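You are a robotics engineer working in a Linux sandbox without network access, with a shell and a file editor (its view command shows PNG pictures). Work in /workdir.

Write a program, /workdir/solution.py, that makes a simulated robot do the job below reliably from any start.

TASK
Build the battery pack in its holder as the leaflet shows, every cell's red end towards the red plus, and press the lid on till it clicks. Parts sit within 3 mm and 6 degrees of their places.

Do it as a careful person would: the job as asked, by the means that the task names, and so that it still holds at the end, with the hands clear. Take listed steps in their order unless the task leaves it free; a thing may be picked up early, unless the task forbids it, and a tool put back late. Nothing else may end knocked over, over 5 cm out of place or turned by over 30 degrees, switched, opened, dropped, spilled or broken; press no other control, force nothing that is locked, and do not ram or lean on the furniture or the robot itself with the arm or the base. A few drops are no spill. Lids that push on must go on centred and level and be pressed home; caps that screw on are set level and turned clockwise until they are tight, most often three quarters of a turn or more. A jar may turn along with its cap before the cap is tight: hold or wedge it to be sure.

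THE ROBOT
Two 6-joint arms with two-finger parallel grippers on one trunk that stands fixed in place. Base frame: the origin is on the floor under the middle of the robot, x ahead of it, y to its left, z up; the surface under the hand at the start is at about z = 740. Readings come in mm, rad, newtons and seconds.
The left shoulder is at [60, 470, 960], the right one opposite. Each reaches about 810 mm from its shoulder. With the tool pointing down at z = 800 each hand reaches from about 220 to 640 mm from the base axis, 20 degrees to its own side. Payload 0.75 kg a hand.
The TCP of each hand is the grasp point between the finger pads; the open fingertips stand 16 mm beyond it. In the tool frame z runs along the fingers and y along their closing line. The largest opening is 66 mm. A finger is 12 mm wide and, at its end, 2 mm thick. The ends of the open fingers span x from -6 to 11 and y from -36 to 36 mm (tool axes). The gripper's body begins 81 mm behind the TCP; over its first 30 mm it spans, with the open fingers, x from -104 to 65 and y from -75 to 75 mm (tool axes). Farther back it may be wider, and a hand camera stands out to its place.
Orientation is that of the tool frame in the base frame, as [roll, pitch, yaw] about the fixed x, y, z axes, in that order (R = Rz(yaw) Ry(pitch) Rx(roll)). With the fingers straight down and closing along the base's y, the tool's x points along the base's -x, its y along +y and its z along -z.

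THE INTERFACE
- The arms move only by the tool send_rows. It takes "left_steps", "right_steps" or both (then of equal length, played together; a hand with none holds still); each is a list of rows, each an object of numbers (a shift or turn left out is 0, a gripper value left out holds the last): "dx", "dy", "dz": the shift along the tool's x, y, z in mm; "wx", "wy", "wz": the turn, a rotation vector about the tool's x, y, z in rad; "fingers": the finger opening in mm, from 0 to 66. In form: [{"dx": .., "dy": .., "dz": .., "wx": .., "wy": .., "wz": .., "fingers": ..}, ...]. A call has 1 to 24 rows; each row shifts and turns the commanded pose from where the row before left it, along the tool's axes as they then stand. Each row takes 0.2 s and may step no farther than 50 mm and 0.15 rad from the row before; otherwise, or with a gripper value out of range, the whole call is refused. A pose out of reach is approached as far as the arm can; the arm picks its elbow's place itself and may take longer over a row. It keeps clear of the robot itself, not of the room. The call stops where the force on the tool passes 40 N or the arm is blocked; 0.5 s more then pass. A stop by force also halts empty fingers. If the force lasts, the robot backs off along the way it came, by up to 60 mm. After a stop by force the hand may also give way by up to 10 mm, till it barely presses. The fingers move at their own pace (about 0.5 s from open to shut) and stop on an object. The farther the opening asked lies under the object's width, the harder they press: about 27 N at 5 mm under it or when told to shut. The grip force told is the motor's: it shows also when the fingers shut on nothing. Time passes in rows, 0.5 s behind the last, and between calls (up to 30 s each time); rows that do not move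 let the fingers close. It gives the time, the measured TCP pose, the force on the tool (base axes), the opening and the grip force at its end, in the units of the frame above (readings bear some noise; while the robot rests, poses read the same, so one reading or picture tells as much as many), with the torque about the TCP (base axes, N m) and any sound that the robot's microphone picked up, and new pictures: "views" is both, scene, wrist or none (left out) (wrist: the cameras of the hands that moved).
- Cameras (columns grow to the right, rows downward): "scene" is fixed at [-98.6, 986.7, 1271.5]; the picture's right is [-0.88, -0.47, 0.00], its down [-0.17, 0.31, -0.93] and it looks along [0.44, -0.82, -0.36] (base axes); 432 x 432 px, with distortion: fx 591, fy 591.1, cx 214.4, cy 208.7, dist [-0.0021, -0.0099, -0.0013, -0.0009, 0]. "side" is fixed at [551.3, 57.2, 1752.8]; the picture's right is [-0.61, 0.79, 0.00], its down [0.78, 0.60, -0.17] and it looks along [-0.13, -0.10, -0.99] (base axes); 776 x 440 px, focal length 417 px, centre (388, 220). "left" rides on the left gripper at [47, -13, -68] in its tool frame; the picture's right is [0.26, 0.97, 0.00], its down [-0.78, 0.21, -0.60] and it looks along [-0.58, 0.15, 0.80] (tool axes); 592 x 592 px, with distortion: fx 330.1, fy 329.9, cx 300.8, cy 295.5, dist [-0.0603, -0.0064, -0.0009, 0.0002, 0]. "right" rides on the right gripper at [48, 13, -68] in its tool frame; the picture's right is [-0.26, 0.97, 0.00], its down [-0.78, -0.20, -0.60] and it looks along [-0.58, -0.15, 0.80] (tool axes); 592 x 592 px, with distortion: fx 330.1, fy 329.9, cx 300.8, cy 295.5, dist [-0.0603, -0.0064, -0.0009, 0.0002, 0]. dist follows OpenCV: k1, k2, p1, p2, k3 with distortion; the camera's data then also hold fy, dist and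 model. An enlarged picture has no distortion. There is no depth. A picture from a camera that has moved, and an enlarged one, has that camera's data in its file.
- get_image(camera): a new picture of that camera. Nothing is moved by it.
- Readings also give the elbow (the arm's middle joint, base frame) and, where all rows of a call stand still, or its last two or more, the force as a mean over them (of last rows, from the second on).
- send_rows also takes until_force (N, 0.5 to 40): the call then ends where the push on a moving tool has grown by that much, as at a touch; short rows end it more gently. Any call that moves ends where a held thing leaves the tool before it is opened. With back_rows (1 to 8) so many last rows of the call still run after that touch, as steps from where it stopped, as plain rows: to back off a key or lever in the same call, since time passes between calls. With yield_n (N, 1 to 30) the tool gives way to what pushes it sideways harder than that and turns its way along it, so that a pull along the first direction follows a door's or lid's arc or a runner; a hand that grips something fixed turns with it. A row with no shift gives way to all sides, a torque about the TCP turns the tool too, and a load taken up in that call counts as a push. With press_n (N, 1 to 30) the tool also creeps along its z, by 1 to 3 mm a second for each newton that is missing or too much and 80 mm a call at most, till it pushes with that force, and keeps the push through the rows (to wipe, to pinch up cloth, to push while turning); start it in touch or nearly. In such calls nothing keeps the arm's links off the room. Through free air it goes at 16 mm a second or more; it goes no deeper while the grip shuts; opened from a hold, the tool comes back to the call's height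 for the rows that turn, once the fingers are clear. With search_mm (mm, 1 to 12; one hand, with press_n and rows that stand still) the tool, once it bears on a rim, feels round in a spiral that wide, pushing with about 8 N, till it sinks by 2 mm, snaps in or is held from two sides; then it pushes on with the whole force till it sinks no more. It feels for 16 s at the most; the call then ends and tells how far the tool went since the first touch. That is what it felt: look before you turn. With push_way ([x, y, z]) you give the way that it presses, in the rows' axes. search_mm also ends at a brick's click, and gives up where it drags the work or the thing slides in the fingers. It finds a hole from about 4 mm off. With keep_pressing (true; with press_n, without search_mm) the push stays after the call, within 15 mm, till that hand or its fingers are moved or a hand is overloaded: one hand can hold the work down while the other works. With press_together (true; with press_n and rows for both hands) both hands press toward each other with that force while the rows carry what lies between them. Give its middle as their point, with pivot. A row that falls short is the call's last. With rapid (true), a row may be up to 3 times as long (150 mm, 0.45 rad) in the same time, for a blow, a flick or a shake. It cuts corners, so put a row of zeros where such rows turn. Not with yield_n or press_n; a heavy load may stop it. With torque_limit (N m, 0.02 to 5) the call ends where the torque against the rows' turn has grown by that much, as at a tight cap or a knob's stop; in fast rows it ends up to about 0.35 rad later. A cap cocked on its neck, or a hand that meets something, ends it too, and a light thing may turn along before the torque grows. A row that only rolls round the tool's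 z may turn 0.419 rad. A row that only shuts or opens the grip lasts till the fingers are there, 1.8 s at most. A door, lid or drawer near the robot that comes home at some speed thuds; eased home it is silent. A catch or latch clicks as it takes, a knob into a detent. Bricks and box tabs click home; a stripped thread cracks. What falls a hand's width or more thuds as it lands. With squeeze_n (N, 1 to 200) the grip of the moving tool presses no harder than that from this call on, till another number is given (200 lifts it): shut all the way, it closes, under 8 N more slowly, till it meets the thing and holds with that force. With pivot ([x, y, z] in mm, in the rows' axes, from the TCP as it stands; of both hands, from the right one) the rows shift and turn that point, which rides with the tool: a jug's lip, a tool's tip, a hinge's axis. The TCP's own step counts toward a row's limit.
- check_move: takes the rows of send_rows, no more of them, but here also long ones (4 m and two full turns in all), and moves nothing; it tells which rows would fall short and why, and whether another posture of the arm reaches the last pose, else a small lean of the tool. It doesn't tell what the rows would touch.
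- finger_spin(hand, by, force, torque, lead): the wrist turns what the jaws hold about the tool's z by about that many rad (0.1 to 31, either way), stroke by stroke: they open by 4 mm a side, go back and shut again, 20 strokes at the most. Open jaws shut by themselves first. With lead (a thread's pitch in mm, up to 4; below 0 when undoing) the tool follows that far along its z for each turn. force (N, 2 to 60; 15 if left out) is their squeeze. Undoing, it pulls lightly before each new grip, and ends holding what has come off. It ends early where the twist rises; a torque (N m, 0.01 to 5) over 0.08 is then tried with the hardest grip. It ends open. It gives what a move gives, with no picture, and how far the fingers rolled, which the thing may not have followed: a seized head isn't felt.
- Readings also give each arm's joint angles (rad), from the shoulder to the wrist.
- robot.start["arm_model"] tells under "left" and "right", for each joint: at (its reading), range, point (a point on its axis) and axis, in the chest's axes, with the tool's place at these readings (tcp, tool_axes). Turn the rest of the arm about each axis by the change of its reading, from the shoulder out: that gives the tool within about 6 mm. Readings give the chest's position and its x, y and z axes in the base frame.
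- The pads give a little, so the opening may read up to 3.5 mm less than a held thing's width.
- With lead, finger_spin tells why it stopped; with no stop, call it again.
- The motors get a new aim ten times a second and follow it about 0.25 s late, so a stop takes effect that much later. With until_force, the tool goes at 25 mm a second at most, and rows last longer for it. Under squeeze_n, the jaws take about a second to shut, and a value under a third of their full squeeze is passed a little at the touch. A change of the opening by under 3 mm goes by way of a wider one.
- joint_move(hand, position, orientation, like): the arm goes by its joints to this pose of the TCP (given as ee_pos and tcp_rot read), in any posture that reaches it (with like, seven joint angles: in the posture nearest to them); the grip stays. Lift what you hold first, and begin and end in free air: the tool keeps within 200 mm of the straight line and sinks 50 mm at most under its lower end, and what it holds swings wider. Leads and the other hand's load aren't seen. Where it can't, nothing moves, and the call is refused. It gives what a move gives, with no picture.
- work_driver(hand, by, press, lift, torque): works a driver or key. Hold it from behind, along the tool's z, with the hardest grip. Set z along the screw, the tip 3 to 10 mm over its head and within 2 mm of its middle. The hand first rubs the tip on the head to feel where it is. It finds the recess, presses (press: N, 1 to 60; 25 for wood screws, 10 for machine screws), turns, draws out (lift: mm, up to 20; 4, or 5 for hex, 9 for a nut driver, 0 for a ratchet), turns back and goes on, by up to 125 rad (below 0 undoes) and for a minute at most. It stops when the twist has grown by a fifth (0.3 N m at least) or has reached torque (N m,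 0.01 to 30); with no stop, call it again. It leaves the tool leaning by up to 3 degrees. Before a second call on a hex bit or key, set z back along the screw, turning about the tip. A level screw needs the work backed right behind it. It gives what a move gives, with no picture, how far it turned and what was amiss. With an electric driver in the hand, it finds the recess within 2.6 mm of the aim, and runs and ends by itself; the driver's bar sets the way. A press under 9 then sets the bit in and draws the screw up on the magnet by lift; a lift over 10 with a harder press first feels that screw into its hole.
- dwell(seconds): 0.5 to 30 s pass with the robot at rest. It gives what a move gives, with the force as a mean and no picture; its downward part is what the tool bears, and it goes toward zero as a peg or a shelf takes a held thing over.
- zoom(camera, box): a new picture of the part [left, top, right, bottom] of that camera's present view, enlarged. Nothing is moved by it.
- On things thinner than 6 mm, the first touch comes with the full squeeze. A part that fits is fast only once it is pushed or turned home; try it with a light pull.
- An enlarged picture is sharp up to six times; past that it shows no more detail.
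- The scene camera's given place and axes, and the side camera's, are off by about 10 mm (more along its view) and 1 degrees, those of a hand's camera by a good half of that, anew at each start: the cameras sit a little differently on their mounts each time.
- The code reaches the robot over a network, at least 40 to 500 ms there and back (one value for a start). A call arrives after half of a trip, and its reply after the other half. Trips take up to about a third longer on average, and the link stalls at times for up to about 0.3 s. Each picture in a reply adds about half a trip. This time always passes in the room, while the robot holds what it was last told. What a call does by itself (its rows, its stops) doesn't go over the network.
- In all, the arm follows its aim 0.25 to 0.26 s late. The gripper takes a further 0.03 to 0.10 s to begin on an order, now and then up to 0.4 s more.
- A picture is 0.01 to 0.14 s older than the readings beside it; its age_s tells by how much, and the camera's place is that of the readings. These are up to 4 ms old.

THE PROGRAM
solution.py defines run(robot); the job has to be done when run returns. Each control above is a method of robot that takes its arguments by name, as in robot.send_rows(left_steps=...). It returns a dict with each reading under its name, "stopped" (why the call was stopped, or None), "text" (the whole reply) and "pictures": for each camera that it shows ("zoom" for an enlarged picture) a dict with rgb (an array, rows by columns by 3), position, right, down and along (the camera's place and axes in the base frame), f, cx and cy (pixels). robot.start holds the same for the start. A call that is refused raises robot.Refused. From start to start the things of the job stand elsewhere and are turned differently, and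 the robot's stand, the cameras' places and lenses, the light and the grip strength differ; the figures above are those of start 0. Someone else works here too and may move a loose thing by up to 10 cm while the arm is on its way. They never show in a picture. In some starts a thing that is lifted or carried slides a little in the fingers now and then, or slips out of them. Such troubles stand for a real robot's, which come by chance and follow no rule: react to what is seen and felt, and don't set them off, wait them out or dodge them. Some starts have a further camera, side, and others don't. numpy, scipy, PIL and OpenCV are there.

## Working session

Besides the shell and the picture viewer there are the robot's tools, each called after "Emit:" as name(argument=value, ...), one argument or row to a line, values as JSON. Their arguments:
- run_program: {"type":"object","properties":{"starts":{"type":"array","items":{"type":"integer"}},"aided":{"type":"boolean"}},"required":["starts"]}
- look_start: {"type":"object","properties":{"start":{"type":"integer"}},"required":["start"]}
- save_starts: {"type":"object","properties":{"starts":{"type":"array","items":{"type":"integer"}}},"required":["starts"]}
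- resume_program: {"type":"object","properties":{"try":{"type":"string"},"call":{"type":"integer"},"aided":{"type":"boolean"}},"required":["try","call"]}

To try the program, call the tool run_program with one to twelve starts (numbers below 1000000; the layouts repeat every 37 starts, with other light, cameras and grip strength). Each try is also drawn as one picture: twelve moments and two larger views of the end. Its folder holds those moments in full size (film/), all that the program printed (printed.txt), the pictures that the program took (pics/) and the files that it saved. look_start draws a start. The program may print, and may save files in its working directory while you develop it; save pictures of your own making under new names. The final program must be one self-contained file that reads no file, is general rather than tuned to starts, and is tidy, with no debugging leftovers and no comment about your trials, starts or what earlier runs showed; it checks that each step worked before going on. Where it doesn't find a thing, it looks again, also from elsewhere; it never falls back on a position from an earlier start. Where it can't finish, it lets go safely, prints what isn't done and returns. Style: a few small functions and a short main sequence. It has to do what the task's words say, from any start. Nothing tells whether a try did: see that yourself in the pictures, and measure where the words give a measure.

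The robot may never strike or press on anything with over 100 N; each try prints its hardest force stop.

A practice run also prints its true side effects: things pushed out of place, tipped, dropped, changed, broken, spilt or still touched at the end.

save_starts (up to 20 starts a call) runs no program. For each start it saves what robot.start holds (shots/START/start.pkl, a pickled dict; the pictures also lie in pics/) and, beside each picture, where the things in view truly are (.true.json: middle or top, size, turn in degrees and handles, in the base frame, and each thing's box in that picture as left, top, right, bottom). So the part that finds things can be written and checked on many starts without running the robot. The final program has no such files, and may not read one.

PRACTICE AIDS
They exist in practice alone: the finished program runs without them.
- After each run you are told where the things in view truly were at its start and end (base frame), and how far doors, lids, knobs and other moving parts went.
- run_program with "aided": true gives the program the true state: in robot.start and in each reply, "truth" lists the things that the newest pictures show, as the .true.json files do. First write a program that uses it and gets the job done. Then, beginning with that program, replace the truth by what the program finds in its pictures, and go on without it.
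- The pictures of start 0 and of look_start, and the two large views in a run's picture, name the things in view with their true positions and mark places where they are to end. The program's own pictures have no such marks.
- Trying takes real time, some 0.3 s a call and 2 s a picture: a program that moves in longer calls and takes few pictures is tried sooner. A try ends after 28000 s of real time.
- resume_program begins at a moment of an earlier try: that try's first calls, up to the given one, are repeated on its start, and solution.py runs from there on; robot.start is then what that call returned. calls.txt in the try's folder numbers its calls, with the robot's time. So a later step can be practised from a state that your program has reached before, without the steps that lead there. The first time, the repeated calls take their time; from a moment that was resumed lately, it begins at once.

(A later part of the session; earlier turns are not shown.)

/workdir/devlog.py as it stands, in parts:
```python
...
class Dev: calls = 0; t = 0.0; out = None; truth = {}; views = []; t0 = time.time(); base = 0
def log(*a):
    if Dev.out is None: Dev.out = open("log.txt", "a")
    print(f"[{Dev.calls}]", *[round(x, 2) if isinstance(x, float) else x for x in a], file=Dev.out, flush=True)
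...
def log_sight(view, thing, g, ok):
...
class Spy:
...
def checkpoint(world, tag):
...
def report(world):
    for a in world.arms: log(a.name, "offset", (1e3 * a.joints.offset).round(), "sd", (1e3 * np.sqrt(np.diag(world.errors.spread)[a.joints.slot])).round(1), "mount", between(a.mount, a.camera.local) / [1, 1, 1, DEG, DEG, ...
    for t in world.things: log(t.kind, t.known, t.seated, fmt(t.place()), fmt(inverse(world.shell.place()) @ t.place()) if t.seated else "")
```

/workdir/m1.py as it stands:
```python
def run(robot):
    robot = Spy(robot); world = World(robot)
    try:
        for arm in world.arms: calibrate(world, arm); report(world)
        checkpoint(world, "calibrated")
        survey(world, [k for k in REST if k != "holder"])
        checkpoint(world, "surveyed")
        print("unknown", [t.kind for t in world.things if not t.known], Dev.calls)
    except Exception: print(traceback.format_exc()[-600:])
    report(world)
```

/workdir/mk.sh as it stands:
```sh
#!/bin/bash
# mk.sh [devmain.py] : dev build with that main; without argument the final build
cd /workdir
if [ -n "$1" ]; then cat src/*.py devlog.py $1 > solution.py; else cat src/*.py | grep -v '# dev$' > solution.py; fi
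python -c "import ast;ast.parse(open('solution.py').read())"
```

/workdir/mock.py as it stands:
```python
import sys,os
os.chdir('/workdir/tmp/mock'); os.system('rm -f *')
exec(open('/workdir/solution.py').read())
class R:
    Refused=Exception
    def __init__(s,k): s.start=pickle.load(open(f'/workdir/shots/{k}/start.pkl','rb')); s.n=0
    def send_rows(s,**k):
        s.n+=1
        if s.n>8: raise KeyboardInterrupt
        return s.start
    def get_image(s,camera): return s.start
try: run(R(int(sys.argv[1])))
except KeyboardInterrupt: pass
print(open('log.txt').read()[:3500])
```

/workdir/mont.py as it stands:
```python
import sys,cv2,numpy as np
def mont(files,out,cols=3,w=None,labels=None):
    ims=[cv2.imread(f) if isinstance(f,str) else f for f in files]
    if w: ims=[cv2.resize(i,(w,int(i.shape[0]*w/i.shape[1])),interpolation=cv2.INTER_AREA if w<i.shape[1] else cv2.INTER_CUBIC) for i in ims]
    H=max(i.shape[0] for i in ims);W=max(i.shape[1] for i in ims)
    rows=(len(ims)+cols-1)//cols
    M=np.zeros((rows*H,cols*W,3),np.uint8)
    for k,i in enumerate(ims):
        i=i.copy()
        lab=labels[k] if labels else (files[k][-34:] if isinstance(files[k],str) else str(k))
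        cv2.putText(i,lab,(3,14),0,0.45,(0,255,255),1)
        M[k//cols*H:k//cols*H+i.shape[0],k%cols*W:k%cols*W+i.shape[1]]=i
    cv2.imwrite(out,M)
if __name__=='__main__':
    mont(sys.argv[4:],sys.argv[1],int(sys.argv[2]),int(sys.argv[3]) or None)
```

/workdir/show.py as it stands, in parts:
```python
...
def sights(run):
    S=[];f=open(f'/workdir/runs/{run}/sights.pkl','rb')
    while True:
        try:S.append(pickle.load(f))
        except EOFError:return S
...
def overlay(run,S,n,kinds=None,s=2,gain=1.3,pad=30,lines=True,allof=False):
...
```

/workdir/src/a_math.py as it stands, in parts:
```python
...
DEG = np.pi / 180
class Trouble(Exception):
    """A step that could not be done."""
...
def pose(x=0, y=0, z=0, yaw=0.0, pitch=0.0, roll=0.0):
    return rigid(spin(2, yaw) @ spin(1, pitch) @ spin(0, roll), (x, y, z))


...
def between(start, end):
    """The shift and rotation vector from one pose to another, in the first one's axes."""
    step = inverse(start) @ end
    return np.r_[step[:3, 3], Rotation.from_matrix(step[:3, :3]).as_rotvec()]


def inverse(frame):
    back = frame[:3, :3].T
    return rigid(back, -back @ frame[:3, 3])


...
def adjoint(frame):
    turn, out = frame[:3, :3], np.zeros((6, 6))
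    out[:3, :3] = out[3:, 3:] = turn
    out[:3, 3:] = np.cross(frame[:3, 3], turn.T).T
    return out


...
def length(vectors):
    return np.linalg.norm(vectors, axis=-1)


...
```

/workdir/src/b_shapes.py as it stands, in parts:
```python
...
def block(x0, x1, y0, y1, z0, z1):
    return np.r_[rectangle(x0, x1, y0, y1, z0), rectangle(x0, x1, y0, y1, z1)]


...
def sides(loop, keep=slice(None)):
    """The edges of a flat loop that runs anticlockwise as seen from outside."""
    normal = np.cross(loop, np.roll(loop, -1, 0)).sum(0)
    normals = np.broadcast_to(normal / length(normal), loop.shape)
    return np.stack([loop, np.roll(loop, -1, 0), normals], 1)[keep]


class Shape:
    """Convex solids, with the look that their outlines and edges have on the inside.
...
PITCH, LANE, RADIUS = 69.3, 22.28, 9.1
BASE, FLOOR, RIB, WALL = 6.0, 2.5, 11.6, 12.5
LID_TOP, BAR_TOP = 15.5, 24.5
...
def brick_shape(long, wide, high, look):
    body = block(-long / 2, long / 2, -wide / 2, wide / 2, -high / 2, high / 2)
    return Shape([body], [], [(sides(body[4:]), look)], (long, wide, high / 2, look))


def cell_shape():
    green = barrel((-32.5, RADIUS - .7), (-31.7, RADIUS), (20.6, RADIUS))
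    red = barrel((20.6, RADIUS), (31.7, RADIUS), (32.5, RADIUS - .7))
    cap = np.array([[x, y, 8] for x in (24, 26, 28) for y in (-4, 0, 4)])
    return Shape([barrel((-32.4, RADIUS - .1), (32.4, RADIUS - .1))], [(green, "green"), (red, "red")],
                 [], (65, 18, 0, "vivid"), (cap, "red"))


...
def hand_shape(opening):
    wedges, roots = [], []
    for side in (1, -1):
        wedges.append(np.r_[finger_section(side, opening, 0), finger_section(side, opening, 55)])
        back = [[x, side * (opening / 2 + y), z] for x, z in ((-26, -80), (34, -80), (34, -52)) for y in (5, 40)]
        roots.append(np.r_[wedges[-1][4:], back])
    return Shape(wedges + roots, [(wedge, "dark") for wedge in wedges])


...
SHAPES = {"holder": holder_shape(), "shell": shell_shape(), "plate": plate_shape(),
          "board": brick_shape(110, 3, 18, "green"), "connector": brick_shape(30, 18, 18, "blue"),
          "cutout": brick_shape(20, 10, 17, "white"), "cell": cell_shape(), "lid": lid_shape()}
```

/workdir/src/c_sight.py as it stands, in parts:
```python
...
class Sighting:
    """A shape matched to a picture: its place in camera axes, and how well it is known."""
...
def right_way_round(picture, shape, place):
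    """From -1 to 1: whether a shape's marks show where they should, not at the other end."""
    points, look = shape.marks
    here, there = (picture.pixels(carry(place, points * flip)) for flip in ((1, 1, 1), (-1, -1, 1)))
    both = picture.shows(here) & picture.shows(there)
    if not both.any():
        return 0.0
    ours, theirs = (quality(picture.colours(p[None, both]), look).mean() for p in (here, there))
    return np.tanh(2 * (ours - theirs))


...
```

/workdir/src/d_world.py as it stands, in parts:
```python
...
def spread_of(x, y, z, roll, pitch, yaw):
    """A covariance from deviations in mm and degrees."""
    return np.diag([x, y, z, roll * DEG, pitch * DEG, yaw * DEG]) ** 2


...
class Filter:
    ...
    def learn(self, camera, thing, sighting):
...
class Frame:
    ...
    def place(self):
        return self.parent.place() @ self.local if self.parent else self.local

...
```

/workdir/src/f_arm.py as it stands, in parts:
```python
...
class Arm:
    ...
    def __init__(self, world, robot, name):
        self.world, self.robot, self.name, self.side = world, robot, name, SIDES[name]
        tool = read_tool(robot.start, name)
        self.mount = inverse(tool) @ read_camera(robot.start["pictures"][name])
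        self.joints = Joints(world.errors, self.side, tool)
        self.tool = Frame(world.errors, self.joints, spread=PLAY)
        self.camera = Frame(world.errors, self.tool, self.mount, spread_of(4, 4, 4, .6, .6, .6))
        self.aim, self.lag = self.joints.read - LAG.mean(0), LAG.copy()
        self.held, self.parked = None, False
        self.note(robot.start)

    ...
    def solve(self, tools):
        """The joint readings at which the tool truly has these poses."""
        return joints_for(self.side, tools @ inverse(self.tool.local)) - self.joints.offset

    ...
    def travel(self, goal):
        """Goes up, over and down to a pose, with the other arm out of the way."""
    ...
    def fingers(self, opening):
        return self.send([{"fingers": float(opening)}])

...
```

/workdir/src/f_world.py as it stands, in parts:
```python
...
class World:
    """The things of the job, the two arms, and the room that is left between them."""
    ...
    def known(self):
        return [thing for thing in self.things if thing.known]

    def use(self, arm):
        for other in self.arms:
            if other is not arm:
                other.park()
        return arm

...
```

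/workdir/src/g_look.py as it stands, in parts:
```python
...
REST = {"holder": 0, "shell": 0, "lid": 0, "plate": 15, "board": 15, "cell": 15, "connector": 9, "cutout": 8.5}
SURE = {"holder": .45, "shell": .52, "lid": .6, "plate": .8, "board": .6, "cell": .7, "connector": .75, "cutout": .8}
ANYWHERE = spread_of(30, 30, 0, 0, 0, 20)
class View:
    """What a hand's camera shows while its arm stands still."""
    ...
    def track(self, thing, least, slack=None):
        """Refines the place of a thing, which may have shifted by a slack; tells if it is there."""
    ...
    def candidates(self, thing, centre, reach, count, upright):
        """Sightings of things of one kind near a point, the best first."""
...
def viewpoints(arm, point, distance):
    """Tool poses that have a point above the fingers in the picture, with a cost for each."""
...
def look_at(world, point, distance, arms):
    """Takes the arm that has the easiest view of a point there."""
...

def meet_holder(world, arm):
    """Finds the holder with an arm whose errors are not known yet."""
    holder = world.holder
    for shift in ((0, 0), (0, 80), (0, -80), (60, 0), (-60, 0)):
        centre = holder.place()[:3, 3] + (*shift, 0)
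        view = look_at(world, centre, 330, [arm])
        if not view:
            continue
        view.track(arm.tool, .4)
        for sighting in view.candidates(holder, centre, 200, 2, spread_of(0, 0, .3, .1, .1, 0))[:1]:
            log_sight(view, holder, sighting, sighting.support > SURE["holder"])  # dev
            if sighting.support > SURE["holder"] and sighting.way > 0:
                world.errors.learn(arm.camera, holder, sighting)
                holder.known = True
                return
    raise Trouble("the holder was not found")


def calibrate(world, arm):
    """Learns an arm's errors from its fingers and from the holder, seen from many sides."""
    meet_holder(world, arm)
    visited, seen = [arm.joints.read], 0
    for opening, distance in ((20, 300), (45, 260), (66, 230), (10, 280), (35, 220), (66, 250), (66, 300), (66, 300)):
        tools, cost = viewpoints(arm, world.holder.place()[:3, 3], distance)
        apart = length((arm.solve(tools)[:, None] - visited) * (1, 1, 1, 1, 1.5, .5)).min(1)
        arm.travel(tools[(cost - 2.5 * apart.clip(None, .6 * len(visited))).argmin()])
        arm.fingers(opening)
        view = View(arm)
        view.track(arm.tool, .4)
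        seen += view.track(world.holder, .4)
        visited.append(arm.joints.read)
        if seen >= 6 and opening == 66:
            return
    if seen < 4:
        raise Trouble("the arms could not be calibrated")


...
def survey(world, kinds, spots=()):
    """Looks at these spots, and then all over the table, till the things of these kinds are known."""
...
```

```bash
cd /workdir && python - <<'E'
p='src/b_shapes.py';s=open(p).read()
s=s.replace('''        back = [[x, side * (opening / 2 + y), z] for x, z in ((-26, -80), (34, -80), (34, -52)) for y in (5, 40)]
''','''        back = [[x, side * (opening / 2 + y), z] for x, z, out in ((-26, -80, 40), (28, -80, 40), (27, -45, 28))
                for y in (5.5, out)]
''').replace("BASE, FLOOR, RIB, WALL = 6.0,","BASE, FLOOR, RIB, WALL = 8.0,")
open(p,'w').write(s)
p='src/f_arm.py';s=open(p).read()
s=s.replace("spread_of(4, 4, 4, .6, .6, .6))","spread_of(4, 4, 7, .4, .4, .4))")
open(p,'w').write(s)
p='src/g_look.py';s=open(p).read()
i,j=s.index("def meet_holder"),s.index("SPOTS =")
s=s[:i]+'''def meet_fingers(arm):
    """Finds where the camera sits on the hand, from the fingers' outlines at two openings."""
    pictures = []
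    for opening in (42, 66):
        arm.fingers(opening)
        pictures.append((View(arm).picture, arm.tool.shape))
    spread = adjoint(arm.mount) @ spread_of(2, 2, 3, .4, .4, .4) @ adjoint(arm.mount).T
    fits = []
    for shift in itertools.product(range(-9, 10, 6), range(-9, 10, 6), range(-14, 15, 7)):
        first = Sighting(*pictures[1], inverse(arm.mount @ pose(*shift)), spread, [])
        fits.append((first, Sighting(*pictures[0], first.place, spread / 50, [])))
    best = max(fits, key=lambda pair: pair[0].support + pair[1].support)
    log("fingers", [g.support for g in best], between(arm.mount, inverse(best[0].place)) / [1, 1, 1, DEG, DEG, DEG])  # dev
    if best[0].support + best[1].support < 1.4:
        return False
    for sighting in best:
        arm.world.errors.learn(arm.camera, arm.tool, sighting)
    return True


def meet_holder(world, arm):
    """Finds fingers and holder with an arm whose errors are not known yet."""
    holder, fingers_known = world.holder, False
    for shift in ((0, 0), (0, 80), (0, -80), (60, 0), (-60, 0)):
        centre = holder.place()[:3, 3] + (*shift, 0)
        view = look_at(world, centre, 330, [arm])
        fingers_known = fingers_known or view and meet_fingers(arm)
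        if view and fingers_known:
            for sighting in view.candidates(holder, centre, 200, 2, spread_of(0, 0, .3, .1, .1, 0))[:1]:
                log_sight(view, holder, sighting, sighting.support > SURE["holder"])  # dev
                if sighting.support > SURE["holder"] and sighting.way > 0:
                    world.errors.learn(arm.camera, holder, sighting)
                    holder.known = True
                    return
    raise Trouble("the holder was not found")


def calibrate(world, arm):
    """Learns an arm's errors from its fingers and from the holder, seen from many sides."""
    meet_holder(world, arm)
    visited, seen = [arm.joints.read], 0
    for distance in (300, 260, 230, 280, 220, 250, 300, 300):
        tools, cost = viewpoints(arm, world.holder.place()[:3, 3], distance)
        apart = length((arm.solve(tools)[:, None] - visited) * (1, 1, 1, 1, 1.5, .5)).min(1)
        arm.travel(tools[(cost - 2.5 * apart.clip(None, .6 * len(visited))).argmin()])
        seen += View(arm).track(world.holder, .4)
        visited.append(arm.joints.read)
        if seen == 6:
            return
    if seen < 4:
        raise Trouble("the arms could not be calibrated")


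'''+s[j:]
open(p,'w').write(s)
E
cat > m2.py <<'E'
def tour(world, arm, things, dists):
    visited = [arm.joints.read]
    for d in dists:
        c = np.mean([t.place()[:3, 3] for t in things], 0)
        tools, cost = viewpoints(arm, c, d)
        if cost.min() == np.inf: continue
        apart = length((arm.solve(tools)[:, None] - visited) * (1, 1, 1, 1, 1.5, .5)).min(1)
        world.use(arm).travel(tools[(cost - 2.5 * apart.clip(None, 1.5)).argmin()]); visited.append(arm.joints.read)
        v = View(arm); v.track(arm.tool, .5)
        for t in world.known(): v.track(t, .45, spread_of(1.5, 1.5, 1.5, .3, .3, .3) if t.kind in ("shell", "holder", "lid") else None)
def run(robot):
    robot = Spy(robot); world = World(robot)
    try:
        for arm in world.arms: calibrate(world, arm)
        checkpoint(world, "calibrated")
        survey(world, [k for k in REST if k != "holder"])
        checkpoint(world, "surveyed")
        print("unknown", [t.kind for t in world.things if not t.known], Dev.calls)
        L, R = world.arms; K = lambda *k: [t for t in world.known() if t.kind in k]
        tour(world, R, K("cell"), (250, 200, 180)); tour(world, R, [world.shell], (250, 200, 170, 170))
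        tour(world, L, [world.shell], (250, 200, 170, 170)); tour(world, L, K("plate", "board"), (250, 200, 170)); tour(world, L, K("lid"), (250, 200, 200, 180))
    except Exception: print(traceback.format_exc()[-600:])
    report(world)
E
./mk.sh m2.py; python mock.py 0 | head; grep "connector\|cell" runs/012_start6/log.txt | awk '$2=="see" || ($4+0)>0.45' | cut -c1-100 | head -50
```

```text
[1]  move right t 0.0 miss mrad [  79  490 -658    2  177  377] lag [  82  519 -666    2  184  380] F [-0.  1. -1.] step [ -79 -490  658   -2 -177 -377]
[2]  move left t 0.0 miss mrad [ 217 -145   47 -217  412 -763] lag [ 220 -159   55 -219  419 -765] F [-0. -0. -0.] step [-217  145  -47  217 -412  763]
[3] view left tool (344.9 80.2 1031.6 | 179.3 -0.4 180.0) open 65.9
[5] view left tool (344.9 80.2 1031.6 | 179.3 -0.4 180.0) open 65.9
[7] view left tool (344.9 80.2 1031.6 | 179.3 -0.4 180.0) open 65.9
[7] fingers [np.float64(0.9564701247906255), np.float64(0.9570106400951759)] [-0.72 -5.5  -6.04  0.42 -0.2  -0.04]
[7]   see holder 0.69/118 way 1.0 (486.2 -10.6 731.9 | -3.1 -0.7 -90.9) 
[8]  move left t 0.0 miss mrad [  148  -173    -7  -125   533 -1196] lag [  368  -332    32  -343   952 -1961] F [-0. -0. -0.] step [-148  173    7  125 -533 1196]
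[9] view left tool (355.4 82.4 1032.9 | 178.6 2.7 -179.8) open 65.9
[9]   see holder 0.70/118 way 9.0 (513.0 -4.0 740.0 | -0.0 0.0 -90.7) [-0.   -0.03  0.02 -0.04  0.01 -0.  ]
[58]   NOT connector 0.55/5 way 1.0 (479.2 -153.5 749.1 | -0.0 -0.0 88.2) 
[62]   NOT connector 0.68/8 way 1.0 (614.4 218.8 749.1 | 0.0 -0.0 149.1) 
[64]   NOT connector 0.51/4 way 1.0 (353.1 433.6 749.0 | -0.0 -0.0 0.4) 
[66]   NOT cell 0.65/15 way 0.7 (493.4 295.7 754.8 | 0.0 -0.0 99.8) 
[66]   NOT connector 0.69/11 way 1.0 (616.2 212.1 749.1 | -0.0 -0.0 63.9) 
[70]   NOT cell 0.54/10 way 1.0 (484.5 340.5 754.8 | 0.0 0.0 101.8) 
[70]   NOT connector 0.70/3 way 1.0 (497.0 278.1 748.9 | 0.0 0.0 102.6) 
[70]   NOT connector 0.48/9 way 1.0 (618.9 218.2 749.0 | 0.0 -0.0 74.0) 
[74]   NOT connector 0.72/10 way 1.0 (620.3 219.8 749.1 | -0.0 0.0 67.1) 
[77]   NOT cell 0.69/14 way 1.0 (597.6 -153.1 755.1 | 0.0 0.1 -81.0) 
[77]   NOT cell 0.68/19 way 1.0 (447.7 -177.2 754.9 | -0.0 0.0 -80.9) 
[77]   NOT cell 0.68/17 way 1.0 (460.8 -259.7 754.9 | 0.0 0.0 98.9) 
[77]   NOT cell 0.65/17 way 1.0 (498.0 -254.0 755.0 | -0.0 0.0 -80.9) 
[77]   NOT cell 0.64/18 way 1.0 (485.0 -171.3 755.0 | -0.0 0.0 -80.8) 
[77]   NOT cell 0.60/16 way 1.0 (535.4 -248.1 755.0 | 0.0 0.0 -80.2) 
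[77]   NOT cell 0.60/15 way 1.0 (573.1 -242.3 755.0 | -0.0 -0.0 -81.1) 
[77]   NOT cell 0.56/17 way 1.0 (522.4 -165.2 755.1 | -0.0 0.0 99.0) 
[77]   NOT cell 0.56/16 way 1.0 (559.9 -159.3 755.1 | 0.0 0.0 99.2) 
[77]   NOT connector 0.61/7 way 1.0 (428.3 -361.3 749.1 | 0.0 0.0 37.5) 
[79]   NOT cell 0.65/17 way 1.0 (446.4 -177.3 755.0 | -0.0 0.0 -80.9) 
[79]   NOT cell 0.64/14 way 1.0 (459.6 -260.0 755.0 | -0.0 0.0 99.5) 
[79]   NOT cell 0.64/14 way 1.0 (497.3 -254.2 755.1 | 0.0 0.0 -80.4) 
[79]   NOT cell 0.63/14 way 1.0 (534.7 -248.1 755.1 | -0.0 0.0 -80.8) 
[79]   NOT cell 0.62/13 way 1.0 (572.6 -242.3 755.1 | 0.0 -0.0 -80.7) 
[79]   NOT cell 0.56/10 way 1.0 (482.5 -171.4 755.0 | 0.0 0.0 -76.2) 
[79]   NOT cell 0.51/10 way 1.0 (431.4 -356.5 755.0 | -0.0 -0.0 177.2) 
[81]   see cell 0.82/18 way 1.0 (485.3 -171.7 754.9 | 0.0 0.0 -81.1) 
[81]   see cell 0.77/19 way 1.0 (498.2 -254.4 754.9 | 0.0 0.0 -81.0) 
[81]   see cell 0.73/18 way 1.0 (535.7 -248.4 755.0 | -0.0 0.0 -80.9) 
[81]   see cell 0.72/20 way 1.0 (460.8 -260.0 755.0 | 0.0 0.0 99.0) 
[81]   NOT cell 0.69/20 way 1.0 (522.6 -165.4 755.1 | 0.0 0.0 99.0) 
[81]   NOT cell 0.63/17 way 1.0 (573.0 -242.5 755.1 | -0.0 0.0 -80.8) 
[81]   NOT cell 0.60/18 way 1.0 (559.9 -159.5 755.2 | 0.0 0.0 99.0) 
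[81]   NOT cell 0.59/17 way 1.0 (597.3 -153.7 755.2 | -0.0 0.0 -80.9) 
[81]   NOT connector 0.50/8 way 1.0 (415.2 -431.8 749.0 | -0.0 -0.0 65.4) 
[86]   NOT connector 0.74/9 way 1.0 (615.8 209.8 749.2 | -0.0 0.0 61.4) 
[88]   NOT cell 0.61/16 way 1.0 (450.1 -175.2 755.0 | 0.0 0.0 -80.8) 
[90]   NOT connector 0.48/8 way 1.0 (332.5 146.3 749.1 | -0.0 -0.0 79.7) 
[96]   NOT connector 0.65/14 way 1.0 (617.6 213.9 749.0 | -0.1 -0.1 63.5) 
[98]   NOT connector 0.65/9 way 1.0 (615.6 210.3 749.2 | -0.0 -0.0 64.0) 
[100]   NOT connector 0.56/5 way 1.0 (497.3 277.6 748.8 | 0.0 0.0 102.4) 
[104]   NOT connector 0.74/13 way 1.0 (620.5 220.1 749.3 | -0.0 0.1 63.5) 
[108]   see cell 0.81/23 way 1.0 (447.7 -177.5 754.9 | -0.0 -0.0 -81.0) 
[108]   see cell 0.76/17 way 1.0 (598.2 -153.1 755.1 | -0.0 0.1 -80.5) 
[108]   NOT cell 0.56/18 way 1.0 (571.9 -230.7 755.1 | 0.0 0.0 99.3) 
[108]   NOT cell 0.51/22 way 1.0 (559.7 -159.7 755.2 | 0.0 0.0 98.4) 
[108]   NOT cell 0.49/25 way 1.0 (522.8 -165.2 755.0 | 0.0 0.0 98.8) 
[110]   NOT cell 0.58/17 way 1.0 (574.0 -242.3 755.1 | -0.0 -0.0 -80.8) 
[110]   NOT connector 0.51/8 way 1.0 (428.2 -154.9 749.0 | -0.0 0.0 94.9) 
[112]   see cell 0.71/22 way 1.0 (573.0 -242.6 755.1 | -0.0 0.0 -80.8) 
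```

```bash
cd /workdir && cat > crop.py <<'E'
# crop.py run n:kind:index ... -> plain and overlaid crops of single sightings
import sys
from show import *
A=[];Lb=[];opt=dict(s=4.,gain=1.,pad=14,cols=6,w=300)
for a in sys.argv[1:]:
    if '=' in a: k,v=a.split('=');opt[k]=float(v);continue
    if 'start' in a: run=a;S=sights(run);continue
    n,k,*i=a.split(':');G=[g for g in S if g['n']==int(n) and g['kind']==k];G=[G[int(i[0])]] if i else G[:1]
    for l in(0,1):
        im=overlay(run,G,int(n),[k],opt['s'],opt['gain'],opt['pad'],l);m=max(im.shape[:2]);im=np.pad(im,((0,m-im.shape[0]),(0,m-im.shape[1]),(0,0)))
        A.append(im);Lb.append(a)
mont(A,'/workdir/tmp/m.png',min(len(A),int(opt['cols'])),int(opt['w']),Lb)
E
python crop.py w=260 012_start6 66:connector 74:connector 96:connector 104:connector 77:cell:6 108:cell:2 108:cell:4 66:cell 012_start0 64:board
```

```text
(no output)
```

View /workdir/tmp/m.png

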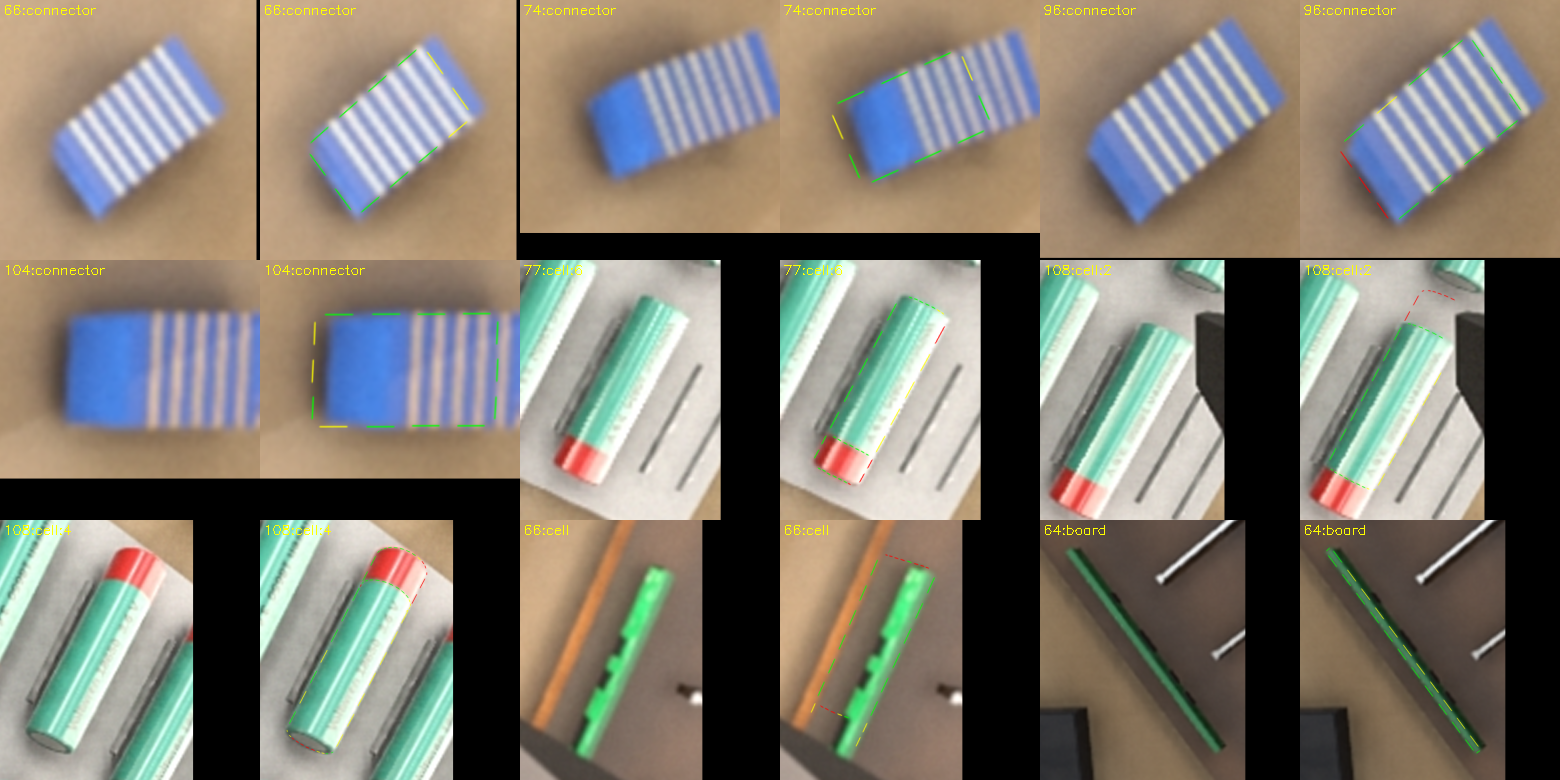

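```bash
cd /workdir && python - <<'E'
p='src/b_shapes.py';s=open(p).read()
s=s.replace('''def cell_shape():''','''def connector_shape():
    body = block(-15, 15, -9, 9, -9, 9)
    return Shape([body], [(body, "blue")], [], (32, 20, 2, "blue"))


def cell_shape():''').replace('brick_shape(30, 18, 18, "blue")','connector_shape()')
open(p,'w').write(s)
p='src/c_sight.py';s=open(p).read()
s=s.replace('''    return np.tanh(2 * (ours - theirs))''','''    return np.tanh(2 * (ours - max(theirs, 1.5 if look == "red" else -np.inf)))''')
open(p,'w').write(s)
p='src/g_look.py';s=open(p).read()
s=s.replace('"cell": .7, "connector": .75','"cell": .55, "connector": .7').replace('"shell": .52','"shell": .45')
open(p,'w').write(s)
E
./mk.sh m2.py; python mock.py 0 | head -9 | tail -4
```

```text
[7] fingers [np.float64(0.9564701247906255), np.float64(0.9570106400951759)] [-0.72 -5.5  -6.04  0.42 -0.2  -0.04]
[7]   see holder 0.69/118 way 1.0 (486.2 -10.6 731.9 | -3.1 -0.7 -90.9) 
[8]  move left t 0.0 miss mrad [  148  -173    -7  -125   533 -1196] lag [  368  -332    32  -343   952 -1961] F [-0. -0. -0.] step [-148  173    7  125 -533 1196]
[9] view left tool (355.4 82.4 1032.9 | 178.6 2.7 -179.8) open 65.9
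```

Emit:
run_program(
  starts=[6,18,33,11],
)

```text
start 6: the program ran to its end; ended at 436 s after 157 calls; force stops 0; side effects: none; picture: runs/013_start6/film.png
truly, at the start (base frame, mm): grey pack shell middle [357.0, 49.0, 746.0], turned -99.0 degrees; nickel contact plate middle [425.0, 365.0, 755.0], turned -81.0 degrees; nickel contact plate middle [431.0, 325.0, 755.0], turned -81.0 degrees; nickel contact plate middle [438.0, 286.0, 755.0], turned -81.0 degrees; nickel contact plate middle [444.0, 246.0, 755.0], turned -81.0 degrees; green guard board middle [489.0, 314.0, 755.0], turned -81.0 degrees; blue pack connector middle [617.0, 203.0, 749.0], turned 62.0 degrees; white thermal cutout middle [539.0, 230.0, 748.0], turned -115.0 degrees; lithium cell middle [446.0, -181.0, 755.0], turned -82.0 degrees; lithium cell middle [458.0, -264.0, 755.0], turned 98.0 degrees; lithium cell middle [484.0, -176.0, 755.0], turned -82.0 degrees; lithium cell middle [496.0, -259.0, 755.0], turned -82.0 degrees; lithium cell middle [521.0, -170.0, 755.0], turned 98.0 degrees; lithium cell middle [534.0, -253.0, 755.0], turned -82.0 degrees; lithium cell middle [559.0, -165.0, 755.0], turned 98.0 degrees; lithium cell middle [571.0, -248.0, 755.0], turned -82.0 degrees
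truly, at the end (base frame, mm): grey pack shell middle [357.0, 49.0, 746.0], turned -99.0 degrees; nickel contact plate middle [425.0, 365.0, 755.0], turned -81.0 degrees; nickel contact plate middle [431.0, 325.0, 755.0], turned -81.0 degrees; nickel contact plate middle [438.0, 286.0, 755.0], turned -81.0 degrees; nickel contact plate middle [444.0, 246.0, 755.0], turned -81.0 degrees; green guard board middle [489.0, 314.0, 755.0], turned -81.0 degrees; blue pack connector middle [617.0, 203.0, 749.0], turned 62.0 degrees; white thermal cutout middle [539.0, 230.0, 748.0], turned -115.0 degrees; lithium cell middle [446.0, -181.0, 755.0], turned -82.0 degrees; lithium cell middle [458.0, -264.0, 755.0], turned 98.0 degrees; lithium cell middle [484.0, -176.0, 755.0], turned -82.0 degrees; lithium cell middle [496.0, -259.0, 755.0], turned -82.0 degrees; lithium cell middle [521.0, -170.0, 755.0], turned 98.0 degrees; lithium cell middle [534.0, -253.0, 755.0], turned -82.0 degrees; lithium cell middle [559.0, -165.0, 755.0], turned 98.0 degrees; lithium cell middle [571.0, -248.0, 755.0], turned -82.0 degrees
unknown [] 100

start 18: the program ran to its end; ended at 383 s after 135 calls; force stops 0; side effects: none; picture: runs/013_start18/film.png
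truly, at the start (base frame, mm): grey pack shell middle [363.0, 108.0, 746.0], turned -83.0 degrees; nickel contact plate middle [474.0, 427.0, 755.0], turned -97.0 degrees; nickel contact plate middle [469.0, 388.0, 755.0], turned -97.0 degrees; nickel contact plate middle [464.0, 348.0, 755.0], turned -97.0 degrees; nickel contact plate middle [459.0, 308.0, 755.0], turned -97.0 degrees; green guard board middle [521.0, 361.0, 755.0], turned -97.0 degrees; blue pack connector middle [322.0, 334.0, 749.0], turned 13.0 degrees; white thermal cutout middle [371.0, 380.0, 748.0], turned -88.0 degrees; lithium cell middle [464.0, -114.0, 755.0], turned -90.0 degrees; lithium cell middle [464.0, -198.0, 755.0], turned 90.0 degrees; lithium cell middle [502.0, -114.0, 755.0], turned -90.0 degrees; lithium cell middle [502.0, -198.0, 755.0], turned -90.0 degrees; lithium cell middle [540.0, -113.0, 755.0], turned 90.0 degrees; lithium cell middle [540.0, -197.0, 755.0], turned -90.0 degrees; lithium cell middle [578.0, -113.0, 755.0], turned 90.0 degrees; lithium cell middle [578.0, -197.0, 755.0], turned -90.0 degrees
truly, at the end (base frame, mm): grey pack shell middle [363.0, 108.0, 746.0], turned -83.0 degrees; nickel contact plate middle [474.0, 427.0, 755.0], turned -97.0 degrees; nickel contact plate middle [469.0, 388.0, 755.0], turned -97.0 degrees; nickel contact plate middle [464.0, 348.0, 755.0], turned -97.0 degrees; nickel contact plate middle [459.0, 308.0, 755.0], turned -97.0 degrees; green guard board middle [521.0, 361.0, 755.0], turned -97.0 degrees; blue pack connector middle [322.0, 334.0, 749.0], turned 13.0 degrees; white thermal cutout middle [371.0, 380.0, 748.0], turned -88.0 degrees; lithium cell middle [464.0, -114.0, 755.0], turned -90.0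 degrees; lithium cell middle [464.0, -198.0, 755.0], turned 90.0 degrees; lithium cell middle [502.0, -114.0, 755.0], turned -90.0 degrees; lithium cell middle [502.0, -198.0, 755.0], turned -90.0 degrees; lithium cell middle [540.0, -113.0, 755.0], turned 90.0 degrees; lithium cell middle [540.0, -197.0, 755.0], turned -90.0 degrees; lithium cell middle [578.0, -113.0, 755.0], turned 90.0 degrees; lithium cell middle [578.0, -197.0, 755.0], turned -90.0 degrees
unknown [] 78

start 33: the program ran to its end; ended at 427 s after 137 calls; force stops 0; side effects: none; picture: runs/013_start33/film.png
truly, at the start (base frame, mm): grey pack shell middle [409.0, -61.0, 746.0], turned -114.0 degrees; nickel contact plate middle [549.0, 278.0, 755.0], turned -95.0 degrees; nickel contact plate middle [546.0, 238.0, 755.0], turned -95.0 degrees; nickel contact plate middle [542.0, 198.0, 755.0], turned -95.0 degrees; nickel contact plate middle [538.0, 158.0, 755.0], turned -95.0 degrees; green guard board middle [598.0, 213.0, 755.0], turned -95.0 degrees; blue pack connector middle [440.0, 249.0, 749.0], turned -8.0 degrees; white thermal cutout middle [357.0, 99.0, 748.0], turned 50.0 degrees; lithium cell middle [407.0, -266.0, 755.0], turned -89.0 degrees; lithium cell middle [408.0, -350.0, 755.0], turned 91.0 degrees; lithium cell middle [445.0, -266.0, 755.0], turned -89.0 degrees; lithium cell middle [446.0, -350.0, 755.0], turned -89.0 degrees; lithium cell middle [483.0, -265.0, 755.0], turned 91.0 degrees; lithium cell middle [484.0, -349.0, 755.0], turned -89.0 degrees; lithium cell middle [521.0, -265.0, 755.0], turned 91.0 degrees; lithium cell middle [522.0, -349.0, 755.0], turned -89.0 degrees
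truly, at the end (base frame, mm): grey pack shell middle [409.0, -61.0, 746.0], turned -114.0 degrees; nickel contact plate middle [549.0, 278.0, 755.0], turned -95.0 degrees; nickel contact plate middle [546.0, 238.0, 755.0], turned -95.0 degrees; nickel contact plate middle [542.0, 198.0, 755.0], turned -95.0 degrees; nickel contact plate middle [538.0, 158.0, 755.0], turned -95.0 degrees; green guard board middle [598.0, 213.0, 755.0], turned -95.0 degrees; blue pack connector middle [440.0, 249.0, 749.0], turned -8.0 degrees; white thermal cutout middle [357.0, 99.0, 748.0], turned 50.0 degrees; lithium cell middle [407.0, -266.0, 755.0], turned -89.0 degrees; lithium cell middle [408.0, -350.0, 755.0], turned 91.0 degrees; lithium cell middle [445.0, -266.0, 755.0], turned -89.0 degrees; lithium cell middle [446.0, -350.0, 755.0], turned -89.0 degrees; lithium cell middle [483.0, -265.0, 755.0], turned 91.0 degrees; lithium cell middle [484.0, -349.0, 755.0], turned -89.0 degrees; lithium cell middle [521.0, -265.0, 755.0], turned 91.0 degrees; lithium cell middle [522.0, -349.0, 755.0], turned -89.0 degrees
unknown [] 78

start 11: the program ran to its end; ended at 425 s after 152 calls; force stops 0; side effects: none; picture: runs/013_start11/film.png
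truly, at the start (base frame, mm): grey pack shell middle [302.0, -128.0, 746.0], turned -88.0 degrees; nickel contact plate middle [373.0, 249.0, 755.0], turned -97.0 degrees; nickel contact plate middle [368.0, 209.0, 755.0], turned -97.0 degrees; nickel contact plate middle [363.0, 170.0, 755.0], turned -97.0 degrees; nickel contact plate middle [359.0, 130.0, 755.0], turned -97.0 degrees; green guard board middle [420.0, 183.0, 755.0], turned -97.0 degrees; blue pack connector middle [491.0, 166.0, 749.0], turned 169.0 degrees; white thermal cutout middle [259.0, 129.0, 748.0], turned 84.0 degrees; lithium cell middle [427.0, -283.0, 755.0], turned -85.0 degrees; lithium cell middle [435.0, -367.0, 755.0], turned 95.0 degrees; lithium cell middle [465.0, -280.0, 755.0], turned -85.0 degrees; lithium cell middle [473.0, -363.0, 755.0], turned -85.0 degrees; lithium cell middle [503.0, -276.0, 755.0], turned 95.0 degrees; lithium cell middle [511.0, -360.0, 755.0], turned -85.0 degrees; lithium cell middle [541.0, -273.0, 755.0], turned 95.0 degrees; lithium cell middle [548.0, -357.0, 755.0], turned -85.0 degrees
truly, at the end (base frame, mm): grey pack shell middle [302.0, -128.0, 746.0], turned -88.0 degrees; nickel contact plate middle [373.0, 249.0, 755.0], turned -97.0 degrees; nickel contact plate middle [368.0, 209.0, 755.0], turned -97.0 degrees; nickel contact plate middle [363.0, 170.0, 755.0], turned -97.0 degrees; nickel contact plate middle [359.0, 130.0, 755.0], turned -97.0 degrees; green guard board middle [420.0, 183.0, 755.0], turned -97.0 degrees; blue pack connector middle [491.0, 166.0, 749.0], turned 169.0 degrees; white thermal cutout middle [259.0, 129.0, 748.0], turned 84.0 degrees; lithium cell middle [427.0, -283.0, 755.0], turned -85.0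 degrees; lithium cell middle [435.0, -367.0, 755.0], turned 95.0 degrees; lithium cell middle [465.0, -280.0, 755.0], turned -85.0 degrees; lithium cell middle [473.0, -363.0, 755.0], turned -85.0 degrees; lithium cell middle [503.0, -276.0, 755.0], turned 95.0 degrees; lithium cell middle [511.0, -360.0, 755.0], turned -85.0 degrees; lithium cell middle [541.0, -273.0, 755.0], turned 95.0 degrees; lithium cell middle [548.0, -357.0, 755.0], turned -85.0 degrees
unknown [] 96
```

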